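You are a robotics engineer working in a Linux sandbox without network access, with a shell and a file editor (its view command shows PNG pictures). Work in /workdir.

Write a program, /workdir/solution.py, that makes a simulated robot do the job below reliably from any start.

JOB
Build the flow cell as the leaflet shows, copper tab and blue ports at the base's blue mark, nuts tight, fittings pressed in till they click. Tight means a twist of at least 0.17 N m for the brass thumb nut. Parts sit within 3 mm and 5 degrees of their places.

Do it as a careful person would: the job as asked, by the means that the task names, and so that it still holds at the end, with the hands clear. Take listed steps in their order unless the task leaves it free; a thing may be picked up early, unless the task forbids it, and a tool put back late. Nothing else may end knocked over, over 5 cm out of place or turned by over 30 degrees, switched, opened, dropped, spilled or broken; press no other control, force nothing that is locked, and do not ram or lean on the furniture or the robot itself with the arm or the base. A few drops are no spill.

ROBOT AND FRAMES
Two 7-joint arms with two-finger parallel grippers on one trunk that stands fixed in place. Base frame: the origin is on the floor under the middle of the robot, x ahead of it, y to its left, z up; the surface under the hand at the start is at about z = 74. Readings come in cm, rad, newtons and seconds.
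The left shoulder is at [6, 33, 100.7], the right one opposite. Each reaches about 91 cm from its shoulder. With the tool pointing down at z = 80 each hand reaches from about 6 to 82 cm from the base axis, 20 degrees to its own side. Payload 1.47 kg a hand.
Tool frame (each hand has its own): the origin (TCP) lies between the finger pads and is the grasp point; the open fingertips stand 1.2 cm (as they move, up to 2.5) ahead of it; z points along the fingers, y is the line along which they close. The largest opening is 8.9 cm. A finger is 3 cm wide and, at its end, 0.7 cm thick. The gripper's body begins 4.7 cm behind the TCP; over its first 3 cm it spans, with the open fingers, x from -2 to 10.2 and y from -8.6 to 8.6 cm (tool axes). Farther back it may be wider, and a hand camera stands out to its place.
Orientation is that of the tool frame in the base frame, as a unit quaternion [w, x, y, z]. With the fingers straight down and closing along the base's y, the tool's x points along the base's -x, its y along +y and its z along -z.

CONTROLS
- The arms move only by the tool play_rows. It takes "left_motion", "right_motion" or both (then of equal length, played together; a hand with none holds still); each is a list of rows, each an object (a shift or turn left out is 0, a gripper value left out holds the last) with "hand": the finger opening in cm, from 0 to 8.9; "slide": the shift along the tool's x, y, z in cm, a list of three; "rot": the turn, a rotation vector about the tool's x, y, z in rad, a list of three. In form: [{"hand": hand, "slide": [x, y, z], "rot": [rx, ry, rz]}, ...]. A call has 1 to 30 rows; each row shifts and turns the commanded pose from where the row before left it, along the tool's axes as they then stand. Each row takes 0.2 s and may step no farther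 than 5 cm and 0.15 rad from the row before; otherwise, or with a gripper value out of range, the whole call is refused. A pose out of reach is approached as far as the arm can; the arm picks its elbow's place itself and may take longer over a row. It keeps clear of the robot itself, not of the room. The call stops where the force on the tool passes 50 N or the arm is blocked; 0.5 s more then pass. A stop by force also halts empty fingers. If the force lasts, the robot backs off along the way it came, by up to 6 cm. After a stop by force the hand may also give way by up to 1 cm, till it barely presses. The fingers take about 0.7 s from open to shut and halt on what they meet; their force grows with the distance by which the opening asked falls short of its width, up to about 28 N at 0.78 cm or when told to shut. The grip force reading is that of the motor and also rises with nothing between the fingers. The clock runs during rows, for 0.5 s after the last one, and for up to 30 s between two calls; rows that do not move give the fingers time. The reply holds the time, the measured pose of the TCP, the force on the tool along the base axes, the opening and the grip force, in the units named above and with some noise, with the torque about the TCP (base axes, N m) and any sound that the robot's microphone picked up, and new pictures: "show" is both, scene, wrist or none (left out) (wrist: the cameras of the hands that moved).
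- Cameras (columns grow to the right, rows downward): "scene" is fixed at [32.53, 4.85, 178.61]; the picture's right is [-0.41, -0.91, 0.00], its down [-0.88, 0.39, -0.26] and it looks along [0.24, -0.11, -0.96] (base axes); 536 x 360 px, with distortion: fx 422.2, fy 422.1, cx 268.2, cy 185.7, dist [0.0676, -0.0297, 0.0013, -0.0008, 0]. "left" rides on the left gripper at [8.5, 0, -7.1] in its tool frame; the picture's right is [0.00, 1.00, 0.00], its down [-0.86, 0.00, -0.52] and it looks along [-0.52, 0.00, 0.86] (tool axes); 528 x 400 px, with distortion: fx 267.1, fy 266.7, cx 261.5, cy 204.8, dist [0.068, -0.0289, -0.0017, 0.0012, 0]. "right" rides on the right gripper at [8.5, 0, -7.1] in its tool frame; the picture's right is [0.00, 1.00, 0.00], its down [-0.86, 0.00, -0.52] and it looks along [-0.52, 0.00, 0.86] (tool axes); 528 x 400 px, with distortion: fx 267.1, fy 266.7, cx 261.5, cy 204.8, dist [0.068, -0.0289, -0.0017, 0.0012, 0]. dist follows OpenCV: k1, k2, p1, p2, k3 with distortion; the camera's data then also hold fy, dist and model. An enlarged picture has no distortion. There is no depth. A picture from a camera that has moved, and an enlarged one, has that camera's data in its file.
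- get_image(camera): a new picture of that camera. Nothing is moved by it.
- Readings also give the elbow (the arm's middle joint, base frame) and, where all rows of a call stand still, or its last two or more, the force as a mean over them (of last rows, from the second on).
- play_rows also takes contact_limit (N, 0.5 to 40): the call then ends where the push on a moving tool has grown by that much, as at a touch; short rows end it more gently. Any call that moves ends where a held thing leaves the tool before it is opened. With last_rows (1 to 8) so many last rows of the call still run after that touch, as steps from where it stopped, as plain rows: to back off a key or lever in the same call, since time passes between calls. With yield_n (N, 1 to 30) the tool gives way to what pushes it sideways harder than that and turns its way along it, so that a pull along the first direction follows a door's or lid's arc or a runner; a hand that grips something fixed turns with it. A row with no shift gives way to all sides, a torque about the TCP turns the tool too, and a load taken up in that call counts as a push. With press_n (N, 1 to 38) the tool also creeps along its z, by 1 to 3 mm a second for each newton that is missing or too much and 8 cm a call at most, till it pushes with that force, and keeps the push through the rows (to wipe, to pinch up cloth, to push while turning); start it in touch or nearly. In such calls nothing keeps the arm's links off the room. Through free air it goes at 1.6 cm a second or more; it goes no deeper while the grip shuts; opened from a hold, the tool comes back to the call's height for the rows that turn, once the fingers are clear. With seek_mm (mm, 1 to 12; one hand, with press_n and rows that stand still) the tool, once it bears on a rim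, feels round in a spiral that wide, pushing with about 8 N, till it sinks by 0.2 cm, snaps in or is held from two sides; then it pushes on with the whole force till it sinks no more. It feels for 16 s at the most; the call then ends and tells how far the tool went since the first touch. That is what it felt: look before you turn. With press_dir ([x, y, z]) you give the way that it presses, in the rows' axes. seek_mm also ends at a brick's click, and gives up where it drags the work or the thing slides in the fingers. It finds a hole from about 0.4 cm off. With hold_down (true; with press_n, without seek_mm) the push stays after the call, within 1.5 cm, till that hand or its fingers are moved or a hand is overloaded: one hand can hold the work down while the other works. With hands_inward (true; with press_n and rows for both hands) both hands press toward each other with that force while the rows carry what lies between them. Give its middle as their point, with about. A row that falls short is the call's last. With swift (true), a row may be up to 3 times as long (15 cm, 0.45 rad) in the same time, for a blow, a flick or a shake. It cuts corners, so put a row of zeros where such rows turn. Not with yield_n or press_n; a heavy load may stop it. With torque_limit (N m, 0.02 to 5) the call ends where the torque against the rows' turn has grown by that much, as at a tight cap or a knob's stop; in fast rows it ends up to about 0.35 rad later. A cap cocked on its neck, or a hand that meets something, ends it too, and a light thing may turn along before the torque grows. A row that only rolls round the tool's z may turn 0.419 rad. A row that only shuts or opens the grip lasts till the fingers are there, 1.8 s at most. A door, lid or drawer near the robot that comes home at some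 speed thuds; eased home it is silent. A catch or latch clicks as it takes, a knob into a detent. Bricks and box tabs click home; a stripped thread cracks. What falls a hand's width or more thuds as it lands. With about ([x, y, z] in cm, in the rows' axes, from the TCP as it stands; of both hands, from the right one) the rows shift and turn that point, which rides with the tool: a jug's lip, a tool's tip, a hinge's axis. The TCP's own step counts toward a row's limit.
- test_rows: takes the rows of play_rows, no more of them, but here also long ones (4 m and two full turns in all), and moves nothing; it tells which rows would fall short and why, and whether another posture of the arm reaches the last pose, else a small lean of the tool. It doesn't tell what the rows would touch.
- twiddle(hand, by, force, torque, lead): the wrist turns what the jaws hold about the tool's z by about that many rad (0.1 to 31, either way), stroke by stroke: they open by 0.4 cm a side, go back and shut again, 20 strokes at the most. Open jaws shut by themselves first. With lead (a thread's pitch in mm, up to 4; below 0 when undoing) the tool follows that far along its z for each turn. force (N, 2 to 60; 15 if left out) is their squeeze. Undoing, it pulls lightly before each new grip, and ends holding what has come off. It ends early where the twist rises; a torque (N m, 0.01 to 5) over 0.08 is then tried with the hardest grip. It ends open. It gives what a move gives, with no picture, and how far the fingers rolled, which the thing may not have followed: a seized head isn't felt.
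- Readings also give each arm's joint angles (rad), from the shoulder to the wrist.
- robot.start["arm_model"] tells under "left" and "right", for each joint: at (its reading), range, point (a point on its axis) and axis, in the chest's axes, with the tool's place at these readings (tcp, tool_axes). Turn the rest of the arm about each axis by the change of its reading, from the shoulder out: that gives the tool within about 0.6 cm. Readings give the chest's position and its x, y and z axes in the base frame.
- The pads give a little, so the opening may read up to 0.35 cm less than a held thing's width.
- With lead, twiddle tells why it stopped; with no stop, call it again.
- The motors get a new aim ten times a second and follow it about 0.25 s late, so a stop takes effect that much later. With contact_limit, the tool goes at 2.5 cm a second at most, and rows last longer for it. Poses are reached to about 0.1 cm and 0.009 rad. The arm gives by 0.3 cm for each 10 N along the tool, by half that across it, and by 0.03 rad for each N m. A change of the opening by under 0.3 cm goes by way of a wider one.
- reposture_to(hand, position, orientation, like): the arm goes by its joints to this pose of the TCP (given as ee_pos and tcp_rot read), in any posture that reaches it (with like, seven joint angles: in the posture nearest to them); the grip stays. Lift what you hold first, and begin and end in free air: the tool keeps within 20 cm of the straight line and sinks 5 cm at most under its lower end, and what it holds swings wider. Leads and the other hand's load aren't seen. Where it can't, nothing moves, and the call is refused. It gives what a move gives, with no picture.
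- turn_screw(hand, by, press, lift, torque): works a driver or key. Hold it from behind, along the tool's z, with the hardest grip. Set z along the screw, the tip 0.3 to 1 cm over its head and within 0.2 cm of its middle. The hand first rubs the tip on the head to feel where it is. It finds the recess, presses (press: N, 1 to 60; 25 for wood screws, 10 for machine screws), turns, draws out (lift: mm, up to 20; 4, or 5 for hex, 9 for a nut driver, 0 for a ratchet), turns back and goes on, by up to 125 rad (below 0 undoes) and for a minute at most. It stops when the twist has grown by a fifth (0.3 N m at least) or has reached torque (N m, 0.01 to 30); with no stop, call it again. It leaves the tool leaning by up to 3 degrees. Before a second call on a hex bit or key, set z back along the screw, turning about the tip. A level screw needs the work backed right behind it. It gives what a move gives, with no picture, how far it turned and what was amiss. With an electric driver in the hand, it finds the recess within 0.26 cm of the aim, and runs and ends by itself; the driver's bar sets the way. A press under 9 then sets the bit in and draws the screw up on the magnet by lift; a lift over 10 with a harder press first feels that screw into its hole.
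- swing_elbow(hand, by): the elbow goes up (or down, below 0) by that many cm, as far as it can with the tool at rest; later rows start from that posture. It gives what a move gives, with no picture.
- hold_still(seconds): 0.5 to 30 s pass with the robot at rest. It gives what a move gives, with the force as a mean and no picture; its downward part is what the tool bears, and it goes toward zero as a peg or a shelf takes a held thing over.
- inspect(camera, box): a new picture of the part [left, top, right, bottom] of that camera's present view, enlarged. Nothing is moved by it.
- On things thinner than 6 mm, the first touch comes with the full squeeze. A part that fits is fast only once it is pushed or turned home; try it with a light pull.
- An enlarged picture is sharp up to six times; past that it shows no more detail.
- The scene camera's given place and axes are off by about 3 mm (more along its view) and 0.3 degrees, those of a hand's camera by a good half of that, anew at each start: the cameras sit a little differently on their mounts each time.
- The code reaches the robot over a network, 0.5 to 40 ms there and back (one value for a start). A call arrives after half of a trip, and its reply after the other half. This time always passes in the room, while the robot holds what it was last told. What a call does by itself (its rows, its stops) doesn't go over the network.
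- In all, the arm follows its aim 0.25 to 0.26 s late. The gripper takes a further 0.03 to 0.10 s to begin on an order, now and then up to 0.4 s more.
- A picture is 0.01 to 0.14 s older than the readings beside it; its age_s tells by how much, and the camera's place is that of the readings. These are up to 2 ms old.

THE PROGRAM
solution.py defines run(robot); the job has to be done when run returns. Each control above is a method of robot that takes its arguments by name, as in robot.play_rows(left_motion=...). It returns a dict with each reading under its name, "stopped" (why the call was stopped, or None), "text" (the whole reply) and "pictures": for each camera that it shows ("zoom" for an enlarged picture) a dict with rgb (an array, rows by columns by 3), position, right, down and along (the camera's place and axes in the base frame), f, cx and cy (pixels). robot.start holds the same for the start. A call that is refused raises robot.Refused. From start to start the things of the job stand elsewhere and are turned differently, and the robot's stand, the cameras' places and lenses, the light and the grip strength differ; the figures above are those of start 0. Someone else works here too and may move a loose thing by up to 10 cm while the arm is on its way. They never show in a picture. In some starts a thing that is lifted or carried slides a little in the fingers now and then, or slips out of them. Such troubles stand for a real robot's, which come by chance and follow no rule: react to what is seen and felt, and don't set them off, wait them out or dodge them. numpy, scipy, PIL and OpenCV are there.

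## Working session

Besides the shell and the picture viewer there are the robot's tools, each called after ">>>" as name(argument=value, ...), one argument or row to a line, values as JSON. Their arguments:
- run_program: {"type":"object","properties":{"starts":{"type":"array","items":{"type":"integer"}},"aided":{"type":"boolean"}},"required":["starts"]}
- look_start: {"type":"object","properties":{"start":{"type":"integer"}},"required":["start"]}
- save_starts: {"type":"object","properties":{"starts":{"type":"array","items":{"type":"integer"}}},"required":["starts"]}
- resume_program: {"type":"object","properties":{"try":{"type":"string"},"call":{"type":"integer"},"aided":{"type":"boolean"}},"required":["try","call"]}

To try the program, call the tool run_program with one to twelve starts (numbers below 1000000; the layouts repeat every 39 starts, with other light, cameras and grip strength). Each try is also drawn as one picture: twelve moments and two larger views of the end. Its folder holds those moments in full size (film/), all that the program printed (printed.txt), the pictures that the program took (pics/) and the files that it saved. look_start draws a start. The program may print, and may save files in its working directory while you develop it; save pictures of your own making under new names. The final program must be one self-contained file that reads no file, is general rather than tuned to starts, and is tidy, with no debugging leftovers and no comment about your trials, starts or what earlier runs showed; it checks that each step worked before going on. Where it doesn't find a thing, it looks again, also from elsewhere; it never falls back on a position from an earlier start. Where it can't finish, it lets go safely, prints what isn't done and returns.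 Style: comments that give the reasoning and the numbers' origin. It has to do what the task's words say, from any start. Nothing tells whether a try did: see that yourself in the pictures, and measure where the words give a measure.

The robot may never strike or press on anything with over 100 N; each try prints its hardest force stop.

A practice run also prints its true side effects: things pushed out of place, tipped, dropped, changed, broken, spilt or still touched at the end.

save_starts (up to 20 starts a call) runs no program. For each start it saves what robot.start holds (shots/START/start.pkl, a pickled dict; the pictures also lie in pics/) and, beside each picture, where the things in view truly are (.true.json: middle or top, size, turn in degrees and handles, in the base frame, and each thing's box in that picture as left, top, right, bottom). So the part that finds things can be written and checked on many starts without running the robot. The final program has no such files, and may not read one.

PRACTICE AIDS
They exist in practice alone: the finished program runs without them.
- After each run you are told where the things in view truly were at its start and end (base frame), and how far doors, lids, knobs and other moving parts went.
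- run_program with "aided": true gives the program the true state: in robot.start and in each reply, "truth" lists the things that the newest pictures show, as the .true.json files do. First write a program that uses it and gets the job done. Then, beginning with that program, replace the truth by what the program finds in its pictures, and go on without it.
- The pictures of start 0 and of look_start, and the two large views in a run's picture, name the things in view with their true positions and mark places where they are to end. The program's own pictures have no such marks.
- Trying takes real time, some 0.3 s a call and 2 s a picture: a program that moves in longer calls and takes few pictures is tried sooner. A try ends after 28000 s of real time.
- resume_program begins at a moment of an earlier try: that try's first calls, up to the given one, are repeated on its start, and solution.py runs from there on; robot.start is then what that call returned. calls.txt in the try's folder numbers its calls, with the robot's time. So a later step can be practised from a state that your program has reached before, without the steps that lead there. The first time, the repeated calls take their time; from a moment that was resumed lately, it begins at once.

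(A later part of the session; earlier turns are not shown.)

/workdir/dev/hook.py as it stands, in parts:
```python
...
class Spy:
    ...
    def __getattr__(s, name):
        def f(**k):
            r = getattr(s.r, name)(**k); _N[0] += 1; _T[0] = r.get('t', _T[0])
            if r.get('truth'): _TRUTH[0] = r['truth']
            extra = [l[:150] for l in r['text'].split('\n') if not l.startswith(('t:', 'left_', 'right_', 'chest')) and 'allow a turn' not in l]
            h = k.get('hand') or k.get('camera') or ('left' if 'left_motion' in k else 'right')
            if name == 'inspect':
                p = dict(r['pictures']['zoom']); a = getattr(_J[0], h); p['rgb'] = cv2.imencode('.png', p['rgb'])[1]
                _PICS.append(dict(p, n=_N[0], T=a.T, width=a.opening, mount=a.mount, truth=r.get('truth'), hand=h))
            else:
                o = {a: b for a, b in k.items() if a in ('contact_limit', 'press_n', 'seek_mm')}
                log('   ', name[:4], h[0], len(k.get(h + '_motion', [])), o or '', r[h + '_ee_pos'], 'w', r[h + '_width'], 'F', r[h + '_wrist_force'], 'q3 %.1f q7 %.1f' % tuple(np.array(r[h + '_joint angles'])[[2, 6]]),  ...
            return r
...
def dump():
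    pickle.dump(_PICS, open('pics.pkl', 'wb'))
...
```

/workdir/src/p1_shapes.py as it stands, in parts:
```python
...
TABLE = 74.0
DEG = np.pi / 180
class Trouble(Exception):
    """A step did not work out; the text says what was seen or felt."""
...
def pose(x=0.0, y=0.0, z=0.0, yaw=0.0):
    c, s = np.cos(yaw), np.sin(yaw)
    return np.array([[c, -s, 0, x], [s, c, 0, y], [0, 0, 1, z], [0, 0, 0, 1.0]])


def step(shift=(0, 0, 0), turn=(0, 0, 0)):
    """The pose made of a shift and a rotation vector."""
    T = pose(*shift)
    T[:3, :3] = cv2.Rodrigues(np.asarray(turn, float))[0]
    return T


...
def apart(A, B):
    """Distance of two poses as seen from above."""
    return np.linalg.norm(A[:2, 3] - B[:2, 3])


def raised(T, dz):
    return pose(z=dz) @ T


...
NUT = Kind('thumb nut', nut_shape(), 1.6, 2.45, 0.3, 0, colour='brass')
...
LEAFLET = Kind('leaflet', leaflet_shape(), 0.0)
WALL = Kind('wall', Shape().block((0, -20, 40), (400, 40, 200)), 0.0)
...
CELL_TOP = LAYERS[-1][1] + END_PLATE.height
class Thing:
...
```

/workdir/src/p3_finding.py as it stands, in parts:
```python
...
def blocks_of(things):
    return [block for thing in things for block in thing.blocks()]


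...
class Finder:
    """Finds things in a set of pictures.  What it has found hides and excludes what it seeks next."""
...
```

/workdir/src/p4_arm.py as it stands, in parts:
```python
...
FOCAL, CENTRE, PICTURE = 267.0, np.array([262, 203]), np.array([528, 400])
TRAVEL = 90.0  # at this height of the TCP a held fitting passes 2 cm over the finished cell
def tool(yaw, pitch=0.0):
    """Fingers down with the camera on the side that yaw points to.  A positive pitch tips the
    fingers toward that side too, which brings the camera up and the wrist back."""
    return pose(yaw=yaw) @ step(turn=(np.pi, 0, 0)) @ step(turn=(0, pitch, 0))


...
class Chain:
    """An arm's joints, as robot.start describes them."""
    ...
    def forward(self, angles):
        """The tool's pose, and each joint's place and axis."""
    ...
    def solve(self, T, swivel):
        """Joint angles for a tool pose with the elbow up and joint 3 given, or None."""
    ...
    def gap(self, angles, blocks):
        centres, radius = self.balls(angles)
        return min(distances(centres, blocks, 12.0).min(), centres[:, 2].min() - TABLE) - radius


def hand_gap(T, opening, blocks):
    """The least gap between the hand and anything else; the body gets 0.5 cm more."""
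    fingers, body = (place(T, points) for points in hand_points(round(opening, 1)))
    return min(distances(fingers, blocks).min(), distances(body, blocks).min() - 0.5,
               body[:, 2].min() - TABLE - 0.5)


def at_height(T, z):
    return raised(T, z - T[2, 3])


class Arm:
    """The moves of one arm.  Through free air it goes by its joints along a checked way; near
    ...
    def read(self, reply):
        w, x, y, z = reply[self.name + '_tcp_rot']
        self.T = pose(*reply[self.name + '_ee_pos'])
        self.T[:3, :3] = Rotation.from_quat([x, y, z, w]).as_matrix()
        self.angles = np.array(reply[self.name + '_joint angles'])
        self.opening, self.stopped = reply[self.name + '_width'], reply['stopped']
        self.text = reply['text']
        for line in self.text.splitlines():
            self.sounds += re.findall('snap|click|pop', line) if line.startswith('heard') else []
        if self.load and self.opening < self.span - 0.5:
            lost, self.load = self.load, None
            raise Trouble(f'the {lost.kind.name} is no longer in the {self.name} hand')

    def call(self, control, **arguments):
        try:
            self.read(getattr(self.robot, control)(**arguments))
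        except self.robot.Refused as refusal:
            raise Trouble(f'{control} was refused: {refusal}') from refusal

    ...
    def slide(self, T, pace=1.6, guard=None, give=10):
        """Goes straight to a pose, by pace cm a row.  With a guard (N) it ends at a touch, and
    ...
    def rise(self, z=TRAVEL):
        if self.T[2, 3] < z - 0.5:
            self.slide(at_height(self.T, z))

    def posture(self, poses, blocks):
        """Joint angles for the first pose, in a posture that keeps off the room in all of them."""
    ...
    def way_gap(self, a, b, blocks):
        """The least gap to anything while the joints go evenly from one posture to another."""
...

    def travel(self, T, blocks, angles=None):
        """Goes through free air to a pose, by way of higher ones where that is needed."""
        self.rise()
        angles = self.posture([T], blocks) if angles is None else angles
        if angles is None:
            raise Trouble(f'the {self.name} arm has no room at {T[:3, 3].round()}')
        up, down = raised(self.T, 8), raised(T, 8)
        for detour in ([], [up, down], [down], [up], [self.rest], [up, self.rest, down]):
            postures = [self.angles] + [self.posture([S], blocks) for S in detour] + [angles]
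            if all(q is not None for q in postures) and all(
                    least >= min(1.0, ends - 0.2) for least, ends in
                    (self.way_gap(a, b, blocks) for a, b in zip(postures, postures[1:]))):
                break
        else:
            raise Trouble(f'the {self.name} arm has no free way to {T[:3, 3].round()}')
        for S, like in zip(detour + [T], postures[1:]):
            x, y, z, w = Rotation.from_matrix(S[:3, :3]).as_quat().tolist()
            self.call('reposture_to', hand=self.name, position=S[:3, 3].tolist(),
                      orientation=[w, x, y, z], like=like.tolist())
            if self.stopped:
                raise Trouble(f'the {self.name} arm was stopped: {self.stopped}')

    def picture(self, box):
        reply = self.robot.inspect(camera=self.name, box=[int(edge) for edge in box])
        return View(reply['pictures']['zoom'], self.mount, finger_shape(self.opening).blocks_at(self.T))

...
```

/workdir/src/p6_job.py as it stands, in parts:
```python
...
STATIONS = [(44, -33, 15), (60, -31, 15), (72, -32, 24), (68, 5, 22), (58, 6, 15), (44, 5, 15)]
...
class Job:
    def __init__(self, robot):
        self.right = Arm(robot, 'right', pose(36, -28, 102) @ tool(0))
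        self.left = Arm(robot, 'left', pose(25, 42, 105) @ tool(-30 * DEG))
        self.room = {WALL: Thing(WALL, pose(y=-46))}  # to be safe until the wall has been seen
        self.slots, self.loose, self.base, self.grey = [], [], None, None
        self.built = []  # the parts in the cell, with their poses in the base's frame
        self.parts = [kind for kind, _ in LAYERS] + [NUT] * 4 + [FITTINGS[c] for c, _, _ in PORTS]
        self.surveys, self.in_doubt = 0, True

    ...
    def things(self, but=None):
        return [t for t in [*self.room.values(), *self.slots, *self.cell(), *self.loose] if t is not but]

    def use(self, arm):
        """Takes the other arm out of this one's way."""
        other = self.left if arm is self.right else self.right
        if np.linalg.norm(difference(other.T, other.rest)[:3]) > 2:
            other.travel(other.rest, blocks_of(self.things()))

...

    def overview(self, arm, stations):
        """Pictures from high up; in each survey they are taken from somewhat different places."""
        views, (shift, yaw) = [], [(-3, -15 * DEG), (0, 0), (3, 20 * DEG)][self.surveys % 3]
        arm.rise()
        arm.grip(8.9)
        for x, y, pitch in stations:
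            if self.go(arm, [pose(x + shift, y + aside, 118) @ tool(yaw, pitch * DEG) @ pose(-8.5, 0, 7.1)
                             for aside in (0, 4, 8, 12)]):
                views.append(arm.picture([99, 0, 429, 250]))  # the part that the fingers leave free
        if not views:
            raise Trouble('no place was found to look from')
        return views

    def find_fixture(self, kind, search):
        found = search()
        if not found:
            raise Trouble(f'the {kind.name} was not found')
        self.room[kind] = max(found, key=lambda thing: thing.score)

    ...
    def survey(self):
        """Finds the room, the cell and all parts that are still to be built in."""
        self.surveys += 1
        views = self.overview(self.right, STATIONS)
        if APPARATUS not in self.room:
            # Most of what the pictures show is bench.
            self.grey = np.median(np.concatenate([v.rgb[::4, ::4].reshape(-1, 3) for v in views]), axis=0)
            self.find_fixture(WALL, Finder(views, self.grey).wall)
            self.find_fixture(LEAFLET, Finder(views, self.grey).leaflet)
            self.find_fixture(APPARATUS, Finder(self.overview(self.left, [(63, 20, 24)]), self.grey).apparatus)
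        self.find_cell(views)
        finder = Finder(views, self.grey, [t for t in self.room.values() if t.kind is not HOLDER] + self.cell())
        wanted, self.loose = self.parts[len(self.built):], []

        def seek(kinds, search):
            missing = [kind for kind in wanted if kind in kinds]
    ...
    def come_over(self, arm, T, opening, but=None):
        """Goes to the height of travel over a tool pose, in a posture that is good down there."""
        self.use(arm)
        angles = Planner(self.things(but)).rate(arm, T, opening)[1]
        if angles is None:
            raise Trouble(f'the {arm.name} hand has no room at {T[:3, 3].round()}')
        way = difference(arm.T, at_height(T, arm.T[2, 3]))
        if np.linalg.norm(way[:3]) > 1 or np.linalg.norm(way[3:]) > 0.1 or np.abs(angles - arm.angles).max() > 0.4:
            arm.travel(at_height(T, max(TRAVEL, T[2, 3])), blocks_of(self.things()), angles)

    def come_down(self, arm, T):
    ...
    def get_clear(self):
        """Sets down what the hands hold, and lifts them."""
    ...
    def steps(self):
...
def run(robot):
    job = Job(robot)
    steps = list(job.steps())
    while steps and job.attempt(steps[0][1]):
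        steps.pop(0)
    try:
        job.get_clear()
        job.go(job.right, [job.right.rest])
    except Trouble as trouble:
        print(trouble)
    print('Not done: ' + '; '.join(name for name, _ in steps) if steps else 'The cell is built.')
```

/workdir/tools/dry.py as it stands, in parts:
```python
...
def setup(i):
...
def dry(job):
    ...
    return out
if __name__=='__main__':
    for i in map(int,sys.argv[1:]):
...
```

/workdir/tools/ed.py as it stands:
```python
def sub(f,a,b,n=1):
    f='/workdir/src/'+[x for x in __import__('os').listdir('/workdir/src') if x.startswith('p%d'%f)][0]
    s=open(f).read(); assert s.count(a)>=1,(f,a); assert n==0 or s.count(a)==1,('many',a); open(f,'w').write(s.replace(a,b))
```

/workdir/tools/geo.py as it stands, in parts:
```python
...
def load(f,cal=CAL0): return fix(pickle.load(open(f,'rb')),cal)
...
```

>>> run_program(
  starts=[0,1,6,9,11,12,15,18],
  aided=true,
)

```text
start 0: the program ran to its end; ended at 28 s after 27 calls; force stops 0; side effects: none; picture: runs/020_start0/film.png
truly, at the start (base frame, cm): cell base middle [58.4, -12.0, 78.2], turned 15.0 degrees; copper cathode middle [46.8, 16.8, 75.6], turned -177.0 degrees; black gasket middle [48.5, 8.9, 75.6], turned -177.0 degrees; white flow frame middle [69.7, 2.1, 75.9], turned 3.0 degrees; black gasket middle [59.4, 1.5, 75.6], turned 3.0 degrees; orange membrane middle [58.9, 9.5, 75.6], turned 3.0 degrees; black gasket middle [69.3, 10.1, 75.6], turned 3.0 degrees; white flow frame middle [49.0, 0.9, 75.9], turned -177.0 degrees; black gasket middle [58.4, 17.5, 75.6], turned 3.0 degrees; titanium anode middle [70.0, 18.2, 75.6], turned 3.0 degrees; carbon felt pad middle [49.4, -41.2, 74.5], turned -83.0 degrees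; cell end plate middle [37.9, -22.1, 74.7], turned 92.0 degrees; brass thumb nut middle [45.7, -13.1, 74.8], turned 9.0 degrees; brass thumb nut middle [53.5, -22.2, 74.8], turned 69.0 degrees; brass thumb nut middle [64.1, -25.1, 74.8], turned 36.0 degrees; brass thumb nut middle [55.8, -39.1, 74.8], turned 66.0 degrees
truly, at the end (base frame, cm): cell base middle [58.4, -12.0, 78.2], turned 15.0 degrees; copper cathode middle [46.8, 16.8, 75.6], turned -177.0 degrees; black gasket middle [48.5, 8.9, 75.6], turned -177.0 degrees; white flow frame middle [69.7, 2.1, 75.9], turned 3.0 degrees; black gasket middle [59.4, 1.5, 75.6], turned 3.0 degrees; orange membrane middle [58.9, 9.5, 75.6], turned 3.0 degrees; black gasket middle [69.3, 10.1, 75.6], turned 3.0 degrees; white flow frame middle [49.0, 0.9, 75.9], turned -177.0 degrees; black gasket middle [58.4, 17.5, 75.6], turned 3.0 degrees; titanium anode middle [70.0, 18.2, 75.6], turned 3.0 degrees; carbon felt pad middle [49.4, -41.2, 74.5], turned -83.0 degrees; cell end plate middle [37.9, -22.1, 74.7], turned 92.0 degrees; brass thumb nut middle [45.7, -13.1, 74.8], turned 9.0 degrees; brass thumb nut middle [53.5, -22.2, 74.8], turned 69.0 degrees; brass thumb nut middle [64.1, -25.1, 74.8], turned 36.0 degrees; brass thumb nut middle [55.8, -39.1, 74.8], turned 66.0 degrees
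the right arm has no free way to [ 67. -32. 108.]; looking again
the right arm has no free way to [ 70. -30. 108.]; looking again
the right arm has no free way to [ 64. -31. 108.]; looking again
the right arm has no free way to [ 67. -32. 108.]; looking again
the right arm has no free way to [ 70. -30. 108.]; looking again
Not done: bring the base within reach; stack the copper cathode; stack the gasket; stack the felt pad; stack the flow frame; stack the gasket; stack the membrane; stack the gasket; stack the flow frame; stack the gasket; stack the titanium anode; stack the end plate; set on nut 1; tighten nut 1; set on nut 2; tighten nut 2; set on nut 3; tighten nut 3; set on nut 4; tighten nut 4; press in a red fitting; press in a red fitting; press in a blue fitting; press in a blue fitting
sim 28 s, real 28 s, cpu 4 s

start 1: the program ran to its end; ended at 28 s after 27 calls; force stops 0; side effects: none; picture: runs/020_start1/film.png
truly, at the start (base frame, cm): cell base middle [58.6, -14.4, 78.2], turned -47.0 degrees; copper cathode middle [50.4, 15.5, 75.6], turned 176.0 degrees; black gasket middle [51.1, 7.4, 75.6], turned 176.0 degrees; white flow frame middle [71.3, -1.9, 75.9], turned -4.0 degrees; black gasket middle [60.9, -1.2, 75.6], turned -4.0 degrees; orange membrane middle [61.4, 6.8, 75.6], turned -4.0 degrees; black gasket middle [71.8, 6.1, 75.6], turned -4.0 degrees; white flow frame middle [50.6, -0.6, 75.9], turned 176.0 degrees; black gasket middle [61.9, 14.8, 75.6], turned -4.0 degrees; titanium anode middle [73.5, 14.0, 75.6], turned -4.0 degrees; carbon felt pad middle [90.4, -35.9, 74.5], turned -79.0 degrees; cell end plate middle [44.3, -29.9, 74.7], turned 81.0 degrees; brass thumb nut middle [74.0, -16.3,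 74.8], turned 48.0 degrees; brass thumb nut middle [57.3, -27.2, 74.8], turned -164.0 degrees; brass thumb nut middle [62.6, -38.3, 74.8], turned 143.0 degrees; brass thumb nut middle [65.6, -33.3, 74.8], turned 50.0 degrees
truly, at the end (base frame, cm): cell base middle [58.6, -14.4, 78.2], turned -47.0 degrees; copper cathode middle [50.4, 15.5, 75.6], turned 176.0 degrees; black gasket middle [51.1, 7.4, 75.6], turned 176.0 degrees; white flow frame middle [71.3, -1.9, 75.9], turned -4.0 degrees; black gasket middle [60.9, -1.2, 75.6], turned -4.0 degrees; orange membrane middle [61.4, 6.8, 75.6], turned -4.0 degrees; black gasket middle [71.8, 6.1, 75.6], turned -4.0 degrees; white flow frame middle [50.6, -0.6, 75.9], turned 176.0 degrees; black gasket middle [61.9, 14.8, 75.6], turned -4.0 degrees; titanium anode middle [73.5, 14.0, 75.6], turned -4.0 degrees; carbon felt pad middle [90.4, -35.9, 74.5], turned -79.0 degrees; cell end plate middle [44.3, -29.9, 74.7], turned 81.0 degrees; brass thumb nut middle [74.0, -16.3, 74.8], turned 48.0 degrees; brass thumb nut middle [57.3, -27.2, 74.8], turned -164.0 degrees; brass thumb nut middle [62.6, -38.3, 74.8], turned 143.0 degrees; brass thumb nut middle [65.6, -33.3, 74.8], turned 50.0 degrees
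the right arm has no free way to [ 67. -32. 108.]; looking again
the right arm has no free way to [ 70. -30. 108.]; looking again
the right arm has no free way to [ 64. -31. 108.]; looking again
the right arm has no free way to [ 67. -32. 108.]; looking again
the right arm has no free way to [ 70. -30. 108.]; looking again
Not done: bring the base within reach; stack the copper cathode; stack the gasket; stack the felt pad; stack the flow frame; stack the gasket; stack the membrane; stack the gasket; stack the flow frame; stack the gasket; stack the titanium anode; stack the end plate; set on nut 1; tighten nut 1; set on nut 2; tighten nut 2; set on nut 3; tighten nut 3; set on nut 4; tighten nut 4; press in a red fitting; press in a red fitting; press in a blue fitting; press in a blue fitting
sim 28 s, real 28 s, cpu 4 s

start 6: the program ran to its end; ended at 8 s after 6 calls; force stops 0; side effects: none; picture: runs/020_start6/film.png
truly, at the start (base frame, cm): cell base middle [68.0, -6.5, 78.2], turned -179.0 degrees; copper cathode middle [48.1, 18.9, 75.6], turned -174.0 degrees; black gasket middle [50.1, 11.1, 75.6], turned -174.0 degrees; white flow frame middle [71.7, 5.4, 75.9], turned 6.0 degrees; black gasket middle [61.4, 4.3, 75.6], turned 6.0 degrees; orange membrane middle [60.5, 12.2, 75.6], turned 6.0 degrees; black gasket middle [70.8, 13.3, 75.6], turned 6.0 degrees; white flow frame middle [51.0, 3.1, 75.9], turned -174.0 degrees; black gasket middle [59.6, 20.2, 75.6], turned 6.0 degrees; titanium anode middle [71.2, 21.4, 75.6], turned 6.0 degrees; carbon felt pad middle [57.0, -6.1, 74.5], turned -75.0 degrees; cell end plate middle [45.6, -28.6, 74.7], turned 26.0 degrees; brass thumb nut middle [55.5, -17.4, 74.8],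 turned 126.0 degrees; brass thumb nut middle [58.4, -24.5, 74.8], turned 71.0 degrees; brass thumb nut middle [57.5, -31.6, 74.8], turned 79.0 degrees; brass thumb nut middle [61.6, -38.0, 74.8], turned -57.0 degrees
truly, at the end (base frame, cm): cell base middle [68.0, -6.5, 78.2], turned -179.0 degrees; copper cathode middle [48.1, 18.9, 75.6], turned -174.0 degrees; black gasket middle [50.1, 11.1, 75.6], turned -174.0 degrees; white flow frame middle [71.7, 5.4, 75.9], turned 6.0 degrees; black gasket middle [61.4, 4.3, 75.6], turned 6.0 degrees; orange membrane middle [60.5, 12.2, 75.6], turned 6.0 degrees; black gasket middle [70.8, 13.3, 75.6], turned 6.0 degrees; white flow frame middle [51.0, 3.1, 75.9], turned -174.0 degrees; black gasket middle [59.6, 20.2, 75.6], turned 6.0 degrees; titanium anode middle [71.2, 21.4, 75.6], turned 6.0 degrees; carbon felt pad middle [57.0, -6.1, 74.5], turned -75.0 degrees; cell end plate middle [45.6, -28.6, 74.7], turned 26.0 degrees; brass thumb nut middle [55.5, -17.4, 74.8], turned 126.0 degrees; brass thumb nut middle [58.4, -24.5, 74.8], turned 71.0 degrees; brass thumb nut middle [57.5, -31.6, 74.8], turned 79.0 degrees; brass thumb nut middle [61.6, -38.0, 74.8], turned -57.0 degrees
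the right arm has no free way to [ 38. -33. 109.]; looking again
the right arm has no free way to [ 41. -31. 109.]; looking again
the right arm has no free way to [ 35. -31. 109.]; looking again
the right arm has no free way to [ 38. -33. 109.]; looking again
the right arm has no free way to [ 41. -31. 109.]; looking again
the right arm has no free way to [ 36. -28. 102.]
Not done: bring the base within reach; stack the copper cathode; stack the gasket; stack the felt pad; stack the flow frame; stack the gasket; stack the membrane; stack the gasket; stack the flow frame; stack the gasket; stack the titanium anode; stack the end plate; set on nut 1; tighten nut 1; set on nut 2; tighten nut 2; set on nut 3; tighten nut 3; set on nut 4; tighten nut 4; press in a red fitting; press in a red fitting; press in a blue fitting; press in a blue fitting
sim 8 s, real 6 s, cpu 3 s

start 9: the program ran to its end; ended at 27 s after 27 calls; force stops 0; side effects: none; picture: runs/020_start9/film.png
truly, at the start (base frame, cm): cell base middle [55.9, -9.0, 78.2], turned 47.0 degrees; copper cathode middle [51.6, 22.6, 75.6], turned 178.0 degrees; black gasket middle [52.6, 14.6, 75.6], turned 178.0 degrees; white flow frame middle [73.1, 6.0, 75.9], turned -2.0 degrees; black gasket middle [62.7, 6.3, 75.6], turned -2.0 degrees; orange membrane middle [63.0, 14.3, 75.6], turned -2.0 degrees; black gasket middle [73.3, 14.0, 75.6], turned -2.0 degrees; white flow frame middle [52.3, 6.6, 75.9], turned 178.0 degrees; black gasket middle [63.2, 22.3, 75.6], turned -2.0 degrees; titanium anode middle [74.8, 22.0, 75.6], turned -2.0 degrees; carbon felt pad middle [72.3, -10.6, 74.5], turned 66.0 degrees; cell end plate middle [39.1, -12.3, 74.7], turned -125.0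 degrees; brass thumb nut middle [52.8, -20.6, 74.8], turned 106.0 degrees; brass thumb nut middle [58.5, -21.3, 74.8], turned -63.0 degrees; brass thumb nut middle [63.8, -24.9, 74.8], turned 52.0 degrees; brass thumb nut middle [51.2, -31.4, 74.8], turned 142.0 degrees
truly, at the end (base frame, cm): cell base middle [55.9, -9.0, 78.2], turned 47.0 degrees; copper cathode middle [51.6, 22.6, 75.6], turned 178.0 degrees; black gasket middle [52.6, 14.6, 75.6], turned 178.0 degrees; white flow frame middle [73.1, 6.0, 75.9], turned -2.0 degrees; black gasket middle [62.7, 6.3, 75.6], turned -2.0 degrees; orange membrane middle [63.0, 14.3, 75.6], turned -2.0 degrees; black gasket middle [73.3, 14.0, 75.6], turned -2.0 degrees; white flow frame middle [52.3, 6.6, 75.9], turned 178.0 degrees; black gasket middle [63.2, 22.3, 75.6], turned -2.0 degrees; titanium anode middle [74.8, 22.0, 75.6], turned -2.0 degrees; carbon felt pad middle [72.3, -10.6, 74.5], turned 66.0 degrees; cell end plate middle [39.1, -12.3, 74.7], turned -125.0 degrees; brass thumb nut middle [52.8, -20.6, 74.8], turned 106.0 degrees; brass thumb nut middle [58.5, -21.3, 74.8], turned -63.0 degrees; brass thumb nut middle [63.8, -24.9, 74.8], turned 52.0 degrees; brass thumb nut middle [51.2, -31.4, 74.8], turned 142.0 degrees
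the right arm has no free way to [ 67. -32. 108.]; looking again
the right arm has no free way to [ 70. -30. 108.]; looking again
the right arm has no free way to [ 64. -31. 108.]; looking again
the right arm has no free way to [ 67. -32. 108.]; looking again
the right arm has no free way to [ 70. -30. 108.]; looking again
Not done: bring the base within reach; stack the copper cathode; stack the gasket; stack the felt pad; stack the flow frame; stack the gasket; stack the membrane; stack the gasket; stack the flow frame; stack the gasket; stack the titanium anode; stack the end plate; set on nut 1; tighten nut 1; set on nut 2; tighten nut 2; set on nut 3; tighten nut 3; set on nut 4; tighten nut 4; press in a red fitting; press in a red fitting; press in a blue fitting; press in a blue fitting
sim 27 s, real 27 s, cpu 4 s

start 11: the program ran to its end; ended at 28 s after 27 calls; force stops 0; side effects: none; picture: runs/020_start11/film.png
truly, at the start (base frame, cm): cell base middle [67.4, -9.3, 78.2], turned 157.0 degrees; copper cathode middle [47.3, 21.3, 75.6], turned -176.0 degrees; black gasket middle [49.0, 13.4, 75.6], turned -176.0 degrees; white flow frame middle [70.2, 6.7, 75.9], turned 4.0 degrees; black gasket middle [59.9, 6.1, 75.6], turned 4.0 degrees; orange membrane middle [59.4, 14.0, 75.6], turned 4.0 degrees; black gasket middle [69.7, 14.7, 75.6], turned 4.0 degrees; white flow frame middle [49.5, 5.4, 75.9], turned -176.0 degrees; black gasket middle [58.8, 22.0, 75.6], turned 4.0 degrees; titanium anode middle [70.4, 22.8, 75.6], turned 4.0 degrees; carbon felt pad middle [50.2, -28.1, 74.5], turned -15.0 degrees; cell end plate middle [48.9, -8.7, 74.7], turned 105.0 degrees; brass thumb nut middle [54.2, -22.6, 74.8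], turned 19.0 degrees; brass thumb nut middle [62.1, -21.9, 74.8], turned 57.0 degrees; brass thumb nut middle [56.5, -29.2, 74.8], turned -106.0 degrees; brass thumb nut middle [56.2, -41.2, 74.8], turned 100.0 degrees
truly, at the end (base frame, cm): cell base middle [67.4, -9.3, 78.2], turned 157.0 degrees; copper cathode middle [47.3, 21.3, 75.6], turned -176.0 degrees; black gasket middle [49.0, 13.4, 75.6], turned -176.0 degrees; white flow frame middle [70.2, 6.7, 75.9], turned 4.0 degrees; black gasket middle [59.9, 6.1, 75.6], turned 4.0 degrees; orange membrane middle [59.4, 14.0, 75.6], turned 4.0 degrees; black gasket middle [69.7, 14.7, 75.6], turned 4.0 degrees; white flow frame middle [49.5, 5.4, 75.9], turned -176.0 degrees; black gasket middle [58.8, 22.0, 75.6], turned 4.0 degrees; titanium anode middle [70.4, 22.8, 75.6], turned 4.0 degrees; carbon felt pad middle [50.2, -28.1, 74.5], turned -15.0 degrees; cell end plate middle [48.9, -8.7, 74.7], turned 105.0 degrees; brass thumb nut middle [54.2, -22.6, 74.8], turned 19.0 degrees; brass thumb nut middle [62.1, -21.9, 74.8], turned 57.0 degrees; brass thumb nut middle [56.5, -29.2, 74.8], turned -106.0 degrees; brass thumb nut middle [56.2, -41.2, 74.8], turned 100.0 degrees
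the right arm has no free way to [ 67. -32. 108.]; looking again
the right arm has no free way to [ 70. -30. 108.]; looking again
the right arm has no free way to [ 64. -31. 108.]; looking again
the right arm has no free way to [ 67. -32. 108.]; looking again
the right arm has no free way to [ 70. -30. 108.]; looking again
Not done: bring the base within reach; stack the copper cathode; stack the gasket; stack the felt pad; stack the flow frame; stack the gasket; stack the membrane; stack the gasket; stack the flow frame; stack the gasket; stack the titanium anode; stack the end plate; set on nut 1; tighten nut 1; set on nut 2; tighten nut 2; set on nut 3; tighten nut 3; set on nut 4; tighten nut 4; press in a red fitting; press in a red fitting; press in a blue fitting; press in a blue fitting
sim 28 s, real 27 s, cpu 3 s

start 12: the program ran to its end; ended at 30 s after 28 calls; force stops 0; side effects: none; picture: runs/020_start12/film.png
truly, at the start (base frame, cm): cell base middle [62.0, -20.8, 78.2], turned -91.0 degrees; copper cathode middle [45.5, 8.0, 75.6], turned -167.0 degrees; black gasket middle [48.4, 0.5, 75.6], turned -167.0 degrees; white flow frame middle [70.5, -2.8, 75.9], turned 13.0 degrees; black gasket middle [60.3, -5.1, 75.6], turned 13.0 degrees; orange membrane middle [58.6, 2.7, 75.6], turned 13.0 degrees; black gasket middle [68.7, 5.0, 75.6], turned 13.0 degrees; white flow frame middle [50.2, -7.3, 75.9], turned -167.0 degrees; black gasket middle [56.8, 10.5, 75.6], turned 13.0 degrees; titanium anode middle [68.1, 13.1, 75.6], turned 13.0 degrees; carbon felt pad middle [52.7, -42.8, 74.5], turned 46.0 degrees; cell end plate middle [44.9, -23.6, 74.7], turned -68.0 degrees; brass thumb nut middle [68.7, -30.4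, 74.8], turned 4.0 degrees; brass thumb nut middle [62.8, -32.5, 74.8], turned 79.0 degrees; brass thumb nut middle [66.9, -37.3, 74.8], turned 98.0 degrees; brass thumb nut middle [82.3, -44.1, 74.8], turned 67.0 degrees
truly, at the end (base frame, cm): cell base middle [62.0, -20.8, 78.2], turned -91.0 degrees; copper cathode middle [45.5, 8.0, 75.6], turned -167.0 degrees; black gasket middle [48.4, 0.5, 75.6], turned -167.0 degrees; white flow frame middle [70.5, -2.8, 75.9], turned 13.0 degrees; black gasket middle [60.3, -5.1, 75.6], turned 13.0 degrees; orange membrane middle [58.6, 2.7, 75.6], turned 13.0 degrees; black gasket middle [68.7, 5.0, 75.6], turned 13.0 degrees; white flow frame middle [50.2, -7.3, 75.9], turned -167.0 degrees; black gasket middle [56.8, 10.5, 75.6], turned 13.0 degrees; titanium anode middle [68.1, 13.1, 75.6], turned 13.0 degrees; carbon felt pad middle [52.7, -42.8, 74.5], turned 46.0 degrees; cell end plate middle [44.9, -23.6, 74.7], turned -68.0 degrees; brass thumb nut middle [68.7, -30.4, 74.8], turned 4.0 degrees; brass thumb nut middle [62.8, -32.5, 74.8], turned 79.0 degrees; brass thumb nut middle [66.9, -37.3, 74.8], turned 98.0 degrees; brass thumb nut middle [82.3, -44.1, 74.8], turned 67.0 degrees
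the right arm has no free way to [ 67. -32. 108.]; looking again
the right arm has no free way to [ 70. -30. 108.]; looking again
the right arm has no free way to [ 64. -31. 108.]; looking again
the right arm has no free way to [ 67. -32. 108.]; looking again
the right arm has no free way to [ 70. -30. 108.]; looking again
Not done: bring the base within reach; stack the copper cathode; stack the gasket; stack the felt pad; stack the flow frame; stack the gasket; stack the membrane; stack the gasket; stack the flow frame; stack the gasket; stack the titanium anode; stack the end plate; set on nut 1; tighten nut 1; set on nut 2; tighten nut 2; set on nut 3; tighten nut 3; set on nut 4; tighten nut 4; press in a red fitting; press in a red fitting; press in a blue fitting; press in a blue fitting
sim 30 s, real 28 s, cpu 4 s

start 15: the program ran to its end; ended at 12 s after 8 calls; force stops 0; side effects: none; picture: runs/020_start15/film.png
truly, at the start (base frame, cm): cell base middle [60.6, -13.4, 78.2], turned -93.0 degrees; copper cathode middle [53.3, 22.5, 75.6], turned 173.0 degrees; black gasket middle [53.5, 14.4, 75.6], turned 173.0 degrees; white flow frame middle [73.1, 3.8, 75.9], turned -7.0 degrees; black gasket middle [62.8, 5.1, 75.6], turned -7.0 degrees; orange membrane middle [63.8, 13.1, 75.6], turned -7.0 degrees; black gasket middle [74.1, 11.7, 75.6], turned -7.0 degrees; white flow frame middle [52.5, 6.5, 75.9], turned 173.0 degrees; black gasket middle [64.8, 21.0, 75.6], turned -7.0 degrees; titanium anode middle [76.3, 19.5, 75.6], turned -7.0 degrees; carbon felt pad middle [53.9, -43.0, 74.5], turned -96.0 degrees; cell end plate middle [40.3, -22.8, 74.7], turned -130.0 degrees; brass thumb nut middle [58.3, -3.5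, 74.8], turned -141.0 degrees; brass thumb nut middle [58.4, -26.5, 74.8], turned 64.0 degrees; brass thumb nut middle [70.3, -31.6, 74.8], turned -159.0 degrees; brass thumb nut middle [62.8, -35.5, 74.8], turned 96.0 degrees
truly, at the end (base frame, cm): cell base middle [60.6, -13.4, 78.2], turned -93.0 degrees; copper cathode middle [53.3, 22.5, 75.6], turned 173.0 degrees; black gasket middle [53.5, 14.4, 75.6], turned 173.0 degrees; white flow frame middle [73.1, 3.8, 75.9], turned -7.0 degrees; black gasket middle [62.8, 5.1, 75.6], turned -7.0 degrees; orange membrane middle [63.8, 13.1, 75.6], turned -7.0 degrees; black gasket middle [74.1, 11.7, 75.6], turned -7.0 degrees; white flow frame middle [52.5, 6.5, 75.9], turned 173.0 degrees; black gasket middle [64.8, 21.0, 75.6], turned -7.0 degrees; titanium anode middle [76.3, 19.5, 75.6], turned -7.0 degrees; carbon felt pad middle [53.9, -43.0, 74.5], turned -96.0 degrees; cell end plate middle [40.3, -22.8, 74.7], turned -130.0 degrees; brass thumb nut middle [58.3, -3.5, 74.8], turned -141.0 degrees; brass thumb nut middle [58.4, -26.5, 74.8], turned 64.0 degrees; brass thumb nut middle [70.3, -31.6, 74.8], turned -159.0 degrees; brass thumb nut middle [62.8, -35.5, 74.8], turned 96.0 degrees
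the right arm has no free way to [ 38. -33. 109.]; looking again
the right arm has no free way to [ 41. -31. 109.]; looking again
the right arm has no free way to [ 35. -31. 109.]; looking again
the right arm has no free way to [ 38. -33. 109.]; looking again
the right arm has no free way to [ 41. -31. 109.]; looking again
Not done: bring the base within reach; stack the copper cathode; stack the gasket; stack the felt pad; stack the flow frame; stack the gasket; stack the membrane; stack the gasket; stack the flow frame; stack the gasket; stack the titanium anode; stack the end plate; set on nut 1; tighten nut 1; set on nut 2; tighten nut 2; set on nut 3; tighten nut 3; set on nut 4; tighten nut 4; press in a red fitting; press in a red fitting; press in a blue fitting; press in a blue fitting
sim 12 s, real 8 s, cpu 2 s

start 18: the program ran to its end; ended at 30 s after 27 calls; force stops 0; side effects: none; picture: runs/020_start18/film.png
truly, at the start (base frame, cm): cell base middle [53.8, -11.3, 78.2], turned 4.0 degrees; copper cathode middle [54.9, 17.9, 75.6], turned 177.0 degrees; black gasket middle [55.7, 9.8, 75.6], turned 177.0 degrees; white flow frame middle [76.1, 0.8, 75.9], turned -3.0 degrees; black gasket middle [65.7, 1.3, 75.6], turned -3.0 degrees; orange membrane middle [66.1, 9.3, 75.6], turned -3.0 degrees; black gasket middle [76.5, 8.8, 75.6], turned -3.0 degrees; white flow frame middle [55.3, 1.8, 75.9], turned 177.0 degrees; black gasket middle [66.5, 17.3, 75.6], turned -3.0 degrees; titanium anode middle [78.1, 16.7, 75.6], turned -3.0 degrees; carbon felt pad middle [52.5, -41.3, 74.5], turned 9.0 degrees; cell end plate middle [45.3, -27.1, 74.7], turned 150.0 degrees; brass thumb nut middle [76.9, -12.8, 74.8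], turned -58.0 degrees; brass thumb nut middle [62.8, -25.2, 74.8], turned 15.0 degrees; brass thumb nut middle [67.4, -40.6, 74.8], turned 71.0 degrees; brass thumb nut middle [75.9, -50.2, 74.8], turned 64.0 degrees
truly, at the end (base frame, cm): cell base middle [53.8, -11.3, 78.2], turned 4.0 degrees; copper cathode middle [54.9, 17.9, 75.6], turned 177.0 degrees; black gasket middle [55.7, 9.8, 75.6], turned 177.0 degrees; white flow frame middle [76.1, 0.8, 75.9], turned -3.0 degrees; black gasket middle [65.7, 1.3, 75.6], turned -3.0 degrees; orange membrane middle [66.1, 9.3, 75.6], turned -3.0 degrees; black gasket middle [76.5, 8.8, 75.6], turned -3.0 degrees; white flow frame middle [55.3, 1.8, 75.9], turned 177.0 degrees; black gasket middle [66.5, 17.3, 75.6], turned -3.0 degrees; titanium anode middle [78.1, 16.7, 75.6], turned -3.0 degrees; carbon felt pad middle [52.5, -41.3, 74.5], turned 9.0 degrees; cell end plate middle [45.3, -27.1, 74.7], turned 150.0 degrees; brass thumb nut middle [76.9, -12.8, 74.8], turned -58.0 degrees; brass thumb nut middle [62.8, -25.2, 74.8], turned 15.0 degrees; brass thumb nut middle [67.4, -40.6, 74.8], turned 71.0 degrees; brass thumb nut middle [75.9, -50.2, 74.8], turned 64.0 degrees
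the right arm has no free way to [ 67. -32. 108.]; looking again
the right arm has no free way to [ 70. -30. 108.]; looking again
the right arm has no free way to [ 64. -31. 108.]; looking again
the right arm has no free way to [ 67. -32. 108.]; looking again
the right arm has no free way to [ 70. -30. 108.]; looking again
Not done: bring the base within reach; stack the copper cathode; stack the gasket; stack the felt pad; stack the flow frame; stack the gasket; stack the membrane; stack the gasket; stack the flow frame; stack the gasket; stack the titanium anode; stack the end plate; set on nut 1; tighten nut 1; set on nut 2; tighten nut 2; set on nut 3; tighten nut 3; set on nut 4; tighten nut 4; press in a red fitting; press in a red fitting; press in a blue fitting; press in a blue fitting
sim 30 s, real 28 s, cpu 4 s
```

```bash
cd /workdir; cat > /tmp/ed6.py <<'E'
exec(open('/workdir/tools/ed.py').read())
s=open('/workdir/src/p4_arm.py').read()
a=s.index("    def travel(self, T, blocks, angles=None):"); b=s.index("    def picture(self, box):")
s=s[:a]+'''    def way(self, T, angles, blocks):
        """Poses and postures that lead through free air to a pose, by higher ones if need be."""
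        up, down = raised(self.T, 8), raised(T, 8)
        for detour in ([], [up, down], [down], [up], [self.rest], [up, self.rest, down]):
            postures = [self.angles] + [self.posture([S], blocks) for S in detour] + [angles]
            if all(q is not None for q in postures) and all(
                    least >= min(1.0, ends - 0.3) for least, ends in
                    (self.way_gap(a, b, blocks) for a, b in zip(postures, postures[1:]))):
                return list(zip(detour + [T], postures[1:]))
        return []

    def travel(self, T, angles, blocks):
        """Goes to a pose and posture, and tells whether there was a free way."""
        self.rise()
        way = self.way(T, angles, blocks)
        for S, like in way:
            x, y, z, w = Rotation.from_matrix(S[:3, :3]).as_quat().tolist()
            self.call('reposture_to', hand=self.name, position=S[:3, 3].tolist(),
                      orientation=[w, x, y, z], like=like.tolist())
            if self.stopped:
                raise Trouble(f'the {self.name} arm was stopped: {self.stopped}')
        return bool(way)

    def go(self, poses, blocks):
        """Goes to the first of some poses that it has room for, and tells whether there was one."""
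        for T in poses:
            angles = self.posture([T], blocks) if hand_gap(T, self.opening, blocks) > 1.5 else None
            if angles is not None and self.travel(T, angles, blocks):
                return True
        return False

'''+s[b:]
open('/workdir/src/p4_arm.py','w').write(s)
s=open('/workdir/src/p6_job.py').read()
a=s.index("    def use(self, arm):"); b=s.index("    def overview(")
s=s[:a]+'''    def park(self, arm):
        if apart(arm.T, arm.rest) > 2 and not arm.go([arm.rest], blocks_of(self.things())):
            raise Trouble(f'the {arm.name} arm has no free way to its place of rest')

    def use(self, arm):
        """Takes the other arm out of this one's way."""
        self.park(self.left if arm is self.right else self.right)

    def go(self, arm, poses):
        self.use(arm)
        return arm.go(poses, blocks_of(self.things()))

'''+s[b:]
open('/workdir/src/p6_job.py','w').write(s)
sub(6,'''        if np.linalg.norm(way[:3]) > 1 or np.linalg.norm(way[3:]) > 0.1 or np.abs(angles - arm.angles).max() > 0.4:
            arm.travel(at_height(T, max(TRAVEL, T[2, 3])), blocks_of(self.things()), angles)
''','''        there = np.abs(way * [1, 1, 1, 10, 10, 10]).max() < 1 and np.abs(angles - arm.angles).max() < 0.4
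        if not there and not arm.travel(at_height(T, max(TRAVEL, T[2, 3])), angles, blocks_of(self.things())):
            raise Trouble(f'the {arm.name} arm has no free way to {T[:3, 3].round()}')
''')
sub(6,"        job.go(job.right, [job.right.rest])\n","        job.park(job.right)\n")
sub(6,"        self.room = {WALL: Thing(WALL, pose(y=-46))}  # to be safe until the wall has been seen\n        self.slots, self.loose, self.base, self.grey = [], [], None, None","        self.room, self.slots, self.loose, self.base, self.grey = {}, [], [], None, None")
sub(6,'''        self.surveys += 1
''','''        self.surveys += 1
        if WALL not in self.room:  # the elbow works close to it; tipping the hand is safe before that
            arm = self.right
            arm.slide(pose(*arm.T[:3, 3]) @ step(turn=(-15 * DEG, 0, 0)) @ tool(np.pi - 0.2 * (self.surveys - 1)))
            self.find_fixture(WALL, Finder([arm.picture([0, 0, *PICTURE])], None).wall)
''')
E
python3 /tmp/ed6.py
cat > tools/mock.py <<'E'
exec(open('/workdir/tools/dry.py').read().split("if __name__")[0])
import traceback
class Mock:
    class Refused(Exception): pass
    def __init__(s,st):
        s.start=st; s.r=dict(st); s.ch={h:Chain(st,h) for h in ('left','right')}; s.T={}; s.warn=[]; s.n=0
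        for h in s.ch:
            w,x,y,z=st[h+'_tcp_rot']; T=pose(*st[h+'_ee_pos']); T[:3,:3]=Rotation.from_quat([x,y,z,w]).as_matrix(); s.T[h]=T
    def out(s,h,text=''):
        T=s.T[h]; x,y,z,w=Rotation.from_matrix(T[:3,:3]).as_quat(); s.n+=1
        s.r.update({h+'_ee_pos':T[:3,3].tolist(),h+'_tcp_rot':[w,x,y,z],h+'_wrist_force':[0,0,0],'stopped':None,'text':text}); return dict(s.r)
    def reposture_to(s,hand,position,orientation,like):
        w,x,y,z=orientation; T=pose(*position); T[:3,:3]=Rotation.from_quat([x,y,z,w]).as_matrix(); s.T[hand]=T; s.r[hand+'_joint angles']=like; return s.out(hand)
    def play_rows(s,left_motion=None,right_motion=None,**o):
        h='left' if left_motion else 'right'; rows=left_motion or right_motion; assert len(rows)<=30
        for r in rows:
            assert np.linalg.norm(r.get('slide',0))<5 and np.linalg.norm(r.get('rot',0))<0.15
            s.T[h]=s.T[h]@step(r.get('slide',(0,0,0)),r.get('rot',(0,0,0)))
            if 'hand' in r: s.r[h+'_width']=r['hand']+0.8*(r['hand']<s.r[h+'_width']-1 and s.T[h][2,3]<85.5)
        q=np.array(s.r[h+'_joint angles'],float)
        for _ in range(20):
            S,P,A=s.ch[h].forward(q); miss=np.r_[s.T[h][:3,3]-S[:3,3],30*cv2.Rodrigues(s.T[h][:3,:3]@S[:3,:3].T)[0][:,0]]
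            J=np.r_[np.cross(A,S[:3,3]-P).T,30*A.T]; d=J.T@np.linalg.solve(J@J.T+2*np.eye(6),miss); q+=d*min(1,0.2/np.abs(d).max())
        if np.linalg.norm(miss)>0.3 or q[3]<0.55 or abs(q[6])>3.0: s.warn.append(f'IK {h} {s.T[h][:3,3].round()} {q.round(1)}')
        s.r[h+'_joint angles']=q.tolist()
        return s.out(h,'heard: snap' if 'press_n' in o else '')
    def twiddle(s,**k): s.tight=True; return s.out('right','rose to the torque asked for')
    def hold_still(s,**k): return s.out('right')
def mock(i):
    ref,_=setup(i); st=ref.right.robot.start; rob=Mock(st); job=Job(rob); rob.tight=False
    job.right.picture=job.left.picture=lambda box: None
    def survey():
        job.surveys+=1; job.room={WALL:ref.room[WALL]}; n=len(job.overview(job.right,STATIONS)); job.room[LEAFLET]=ref.room[LEAFLET]
        n+=10*len(job.overview(job.left,[(63,20,24)]))
        if job.surveys==1: job.base,job.room,job.slots,job.loose=ref.base,ref.room,ref.slots,ref.loose
        else: job.room=ref.room
        if n!=16: rob.warn.append(f'views {n}')
        job.in_doubt=False
    job.survey=survey
    job.look_at=lambda *a: None
    def measure(f,t,sp,arm=None):
        if t.kind is NUT and rob.tight: rob.tight=False; return Thing(NUT,at_height(t.T,TABLE+CELL_TOP),0.9)
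        return Thing(t.kind,t.T,0.9)
    job.measure=measure
    def lower(put,entry): job.right.slide(put); return 0
    job.lower=lower
    for name,act in job.steps():
        if job.in_doubt: job.survey()
        try: act()
        except Trouble as e: rob.warn.append(f'{name}: {e}'); break
    job.get_clear(); job.park(job.right)
    return rob
if __name__=='__main__':
    for i in map(int,sys.argv[1:]):
        t=time.time()
        try: r=mock(i); print(i,'%.0fs'%(time.time()-t),r.n,r.warn[:4],flush=True)
        except Exception: print(i,traceback.format_exc()[-500:])
E
cat > tools/mockall.sh <<'E'
cd /workdir; export OMP_NUM_THREADS=1; (python3 tools/mock.py 0 1 2 3 4 5 6 7 8 9 > /tmp/d1 2>&1 & python3 tools/mock.py 10 11 12 13 14 15 16 17 18 19 > /tmp/d2 2>&1; wait); cat /tmp/d1 /tmp/d2 | cut -c1-330
E
python3 tools/mock.py 0 6
```

```text
0 44s 333 []
6 48s 375 []/workdir/tools/mock.py:23: RuntimeWarning: divide by zero encountered in scalar divide
  J=np.r_[np.cross(A,S[:3,3]-P).T,30*A.T]; d=J.T@np.linalg.solve(J@J.T+2*np.eye(6),miss); q+=d*min(1,0.2/np.abs(d).max())
```

```bash
cd /workdir; sed -i 's|0.2/np.abs(d).max())|0.2/(np.abs(d).max()+1e-9))|' tools/mock.py; unset ONLY; time bash tools/mockall.sh; python3 - <<'E'
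import pickle
for i in range(20):
    st=pickle.load(open(f'/workdir/shots/{i}/start.pkl','rb')); print(st['right_ee_pos'][1:],st['right_tcp_rot'][2],end='; ')
E
```

```text
0 47s 333 []
1 6s 53 ['stack the felt pad: the right arm has no free way to [ 44. -17.  77.]']
2 47s 353 []
3 51s 366 []
4 46s 367 []
5 53s 363 []
6 49s 375 []
7 48s 350 []
8 49s 327 ['views 15', 'press in a red fitting: the right arm has no free way to [ 60. -36.  78.]']
9 54s 397 []
10 44s 367 []
11 67s 406 []
12 80s 375 []
13 f.carry_over(arm, targets)
  File "/workdir/src/p6_job.py", line 244, in carry_over
    self.come_over(arm, target @ inverse(arm.load.T), opening_for(arm.load.kind, arm.load.T, letting_go=True))
    ~~~~~~~~~~~~~~^^^^^^^^^^^^^^^^^^^^^^^^^^^^^^^^^^^^^^^^^^^^^^^^^^^^^^^^^^^^^^^^^^^^^^^^^^^^^^^^^^^^^^^^^^^^
  File "/workdir/src/p6_job.py", line 197, in come_over
    raise Trouble(f'the {arm.name} arm has no free way to {T[:3, 3].round()}')
Trouble: the right arm has no free way to [ 60. -32.  78.]

14 55s 353 []
15 56s 416 []
16 39s 321 []
17 ck (most recent call last):
  File "/workdir/tools/mock.py", line 56, in <module>
    try: r=mock(i); print(i,'%.0fs'%(time.time()-t),r.n,r.warn[:4],flush=True)
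           ~~~~^^^
  File "/workdir/tools/mock.py", line 51, in mock
    job.get_clear(); job.park(job.right)
                     ~~~~~~~~^^^^^^^^^^^
  File "/workdir/src/p6_job.py", line 34, in park
    raise Trouble(f'the {arm.name} arm has no free way to its place of rest')
Trouble: the right arm has no free way to its place of rest

18 54s 383 []
19 42s 351 []
[-23.57, 105.57] 1.0; [-18.11, 99.76] 1.0; [-21.73, 105.02] 1.0; [-24.65, 104.98] 1.0; [-24.77, 105.22] 1.0; [-18.23, 102.54] 1.0; [-20.31, 100.21] 1.0; [-21.78, 102.77] 1.0; [-21.61, 100.8] 1.0; [-22.93, 99.98] 1.0; [-21.23, 104.89] 1.0; [-25.81, 101.74] 1.0; [-32.51, 101.14] 1.0; [-26.16, 99.98] 1.0; [-22.14, 99.55] 1.0; [-17.7, 100.16] 1.0; [-37.71, 109.43] 1.0; [-23.24, 99.01] 1.0; [-29.31, 101.3] 1.0; [-20.48, 102.04] 1.0; 
real	9m0.495s
user	16m22.625s
sys	0m0.961s
```

```bash
cd /workdir; cat > /tmp/v.py <<'E'
exec(open('/workdir/tools/mock.py').read().split("if __name__=='__main__':\n    for i in map(int,sys.argv[1:]):\n        t=time.time()\n        try: r=mock")[0])
old=Arm.way
def way(s,T,angles,blocks):
    w=old(s,T,angles,blocks)
    if not w:
        print('FAIL',s.T[:3,3].round(),s.angles.round(1),'->',T[:3,3].round(),angles.round(1))
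        pickle.dump((s.name,s.T,s.angles,s.opening,s.load and (s.load.kind.name,s.load.T),T,angles,blocks),open(f'/tmp/way{sys.argv[1]}_{len(glob.glob("/tmp/way"+sys.argv[1]+"_*"))}.pkl','wb'))
        for q in np.linspace(s.angles,angles,9):
            S=s.chain.forward(q)[0]; print('   ',S[:3,3].round(),'arm %.1f hand %.1f'%(s.chain.gap(q,blocks),hand_gap(S,s.opening,blocks)))
    return w
Arm.way=way
try: mock(int(sys.argv[1]))
except Trouble: pass
E
rm -f /tmp/way*; (python3 /tmp/v.py 1 | head -10; python3 /tmp/v.py 13 | head -10) > /tmp/d1 & (python3 /tmp/v.py 8 | head -20; python3 /tmp/v.py 17|head -10) > /tmp/d2; wait; cat /tmp/d1 /tmp/d2
```

```text
FAIL [ 90. -36.  90.] [ 0.2  1.1 -0.5  1.   1.1  0.5 -0.8] -> [ 44. -17.  90.] [ 0.1 -0.1  0.   2.5  1.   1.  -2.2]
    [ 90. -36.  90.] arm 4.3 hand 2.5
    [ 86. -37.  90.] arm 2.3 hand 2.5
    [ 82. -35.  90.] arm 1.4 hand 2.5
    [ 77. -33.  90.] arm 1.5 hand 2.5
    [ 72. -30.  90.] arm 2.5 hand 2.5
    [ 66. -26.  91.] arm 3.5 hand 2.5
    [ 59. -22.  91.] arm 3.4 hand 2.5
    [ 52. -19.  91.] arm 3.4 hand 2.5
    [ 44. -17.  90.] arm 3.3 hand 2.5
FAIL [ 80. -41.  90.] [ 0.2  0.9 -0.5  1.   0.3  1.   0.3] -> [ 60. -40.  90.] [ 0.4  0.2 -0.5  2.1 -0.1  0.6  0.5]
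    [ 80. -41.  90.] arm 3.1 hand 2.2
    [ 78. -42.  91.] arm 2.7 hand 1.3
    [ 76. -43.  92.] arm 2.5 hand 0.6
    [ 74. -43.  92.] arm 2.3 hand 0.3
    [ 71. -43.  92.] arm 2.2 hand 0.3
    [ 69. -43.  92.] arm 2.3 hand 0.6
    [ 66. -42.  92.] arm 2.5 hand 1.3
    [ 63. -41.  91.] arm 2.8 hand 2.3
    [ 60. -40.  90.] arm 3.3 hand 2.5
FAIL [ 46. -22. 101.] [ 0.7 -0.2 -0.4  2.1 -0.1  1.2 -2.8] -> [ 38. -33. 109.] [-0.  -0.8  0.   2.4  0.   1.2 -0. ]
    [ 46. -22. 101.] arm 1.5 hand 2.5
    [ 45. -23. 102.] arm 0.5 hand 2.5
    [ 44. -25. 103.] arm -0.1 hand 2.5
    [ 43. -26. 105.] arm -0.4 hand 2.5
    [ 42. -28. 106.] arm -0.3 hand 2.5
    [ 41. -29. 107.] arm 0.2 hand 2.5
    [ 40. -31. 108.] arm 1.0 hand 2.5
    [ 39. -32. 108.] arm 2.2 hand 2.5
    [ 38. -33. 109.] arm 3.7 hand 2.5
FAIL [ 46. -22. 101.] [ 0.7 -0.2 -0.4  2.1 -0.1  1.2 -2.8] -> [ 38. -29. 109.] [-0.7 -0.9  0.5  2.4  0.5  1.4 -0.3]
    [ 46. -22. 101.] arm 1.5 hand 2.5
    [ 45. -23. 103.] arm 0.7 hand 2.5
    [ 43. -24. 105.] arm 0.8 hand 2.5
    [ 42. -26. 108.] arm 1.9 hand 2.5
    [ 41. -26. 109.] arm 4.0 hand 2.5
    [ 39. -27. 110.] arm 6.5 hand 2.5
    [ 38. -28. 110.] arm 6.5 hand 2.5
    [ 38. -28. 110.] arm 6.5 hand 2.5
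    [ 38. -29. 109.] arm 6.5 hand 2.5
FAIL [ 48. -23.  99.] [ 0.9 -0.2 -0.6  2.1 -0.1  1.2 -2.8] -> [ 38. -33. 109.] [-0.8 -0.9  0.5  2.4  0.5  1.4 -0.5]
    [ 48. -23.  99.] arm 0.7 hand 2.5
    [ 47. -25. 102.] arm -0.8 hand 2.5
    [ 45. -27. 104.] arm -1.1 hand 2.5
    [ 43. -29. 107.] arm -0.1 hand 2.5
    [ 42. -30. 109.] arm 2.0 hand 2.5
    [ 40. -31. 111.] arm 4.7 hand 2.5
    [ 39. -31. 111.] arm 6.1 hand 2.5
    [ 38. -32. 111.] arm 6.5 hand 2.5
    [ 38. -33. 109.] arm 6.5 hand 2.5
```

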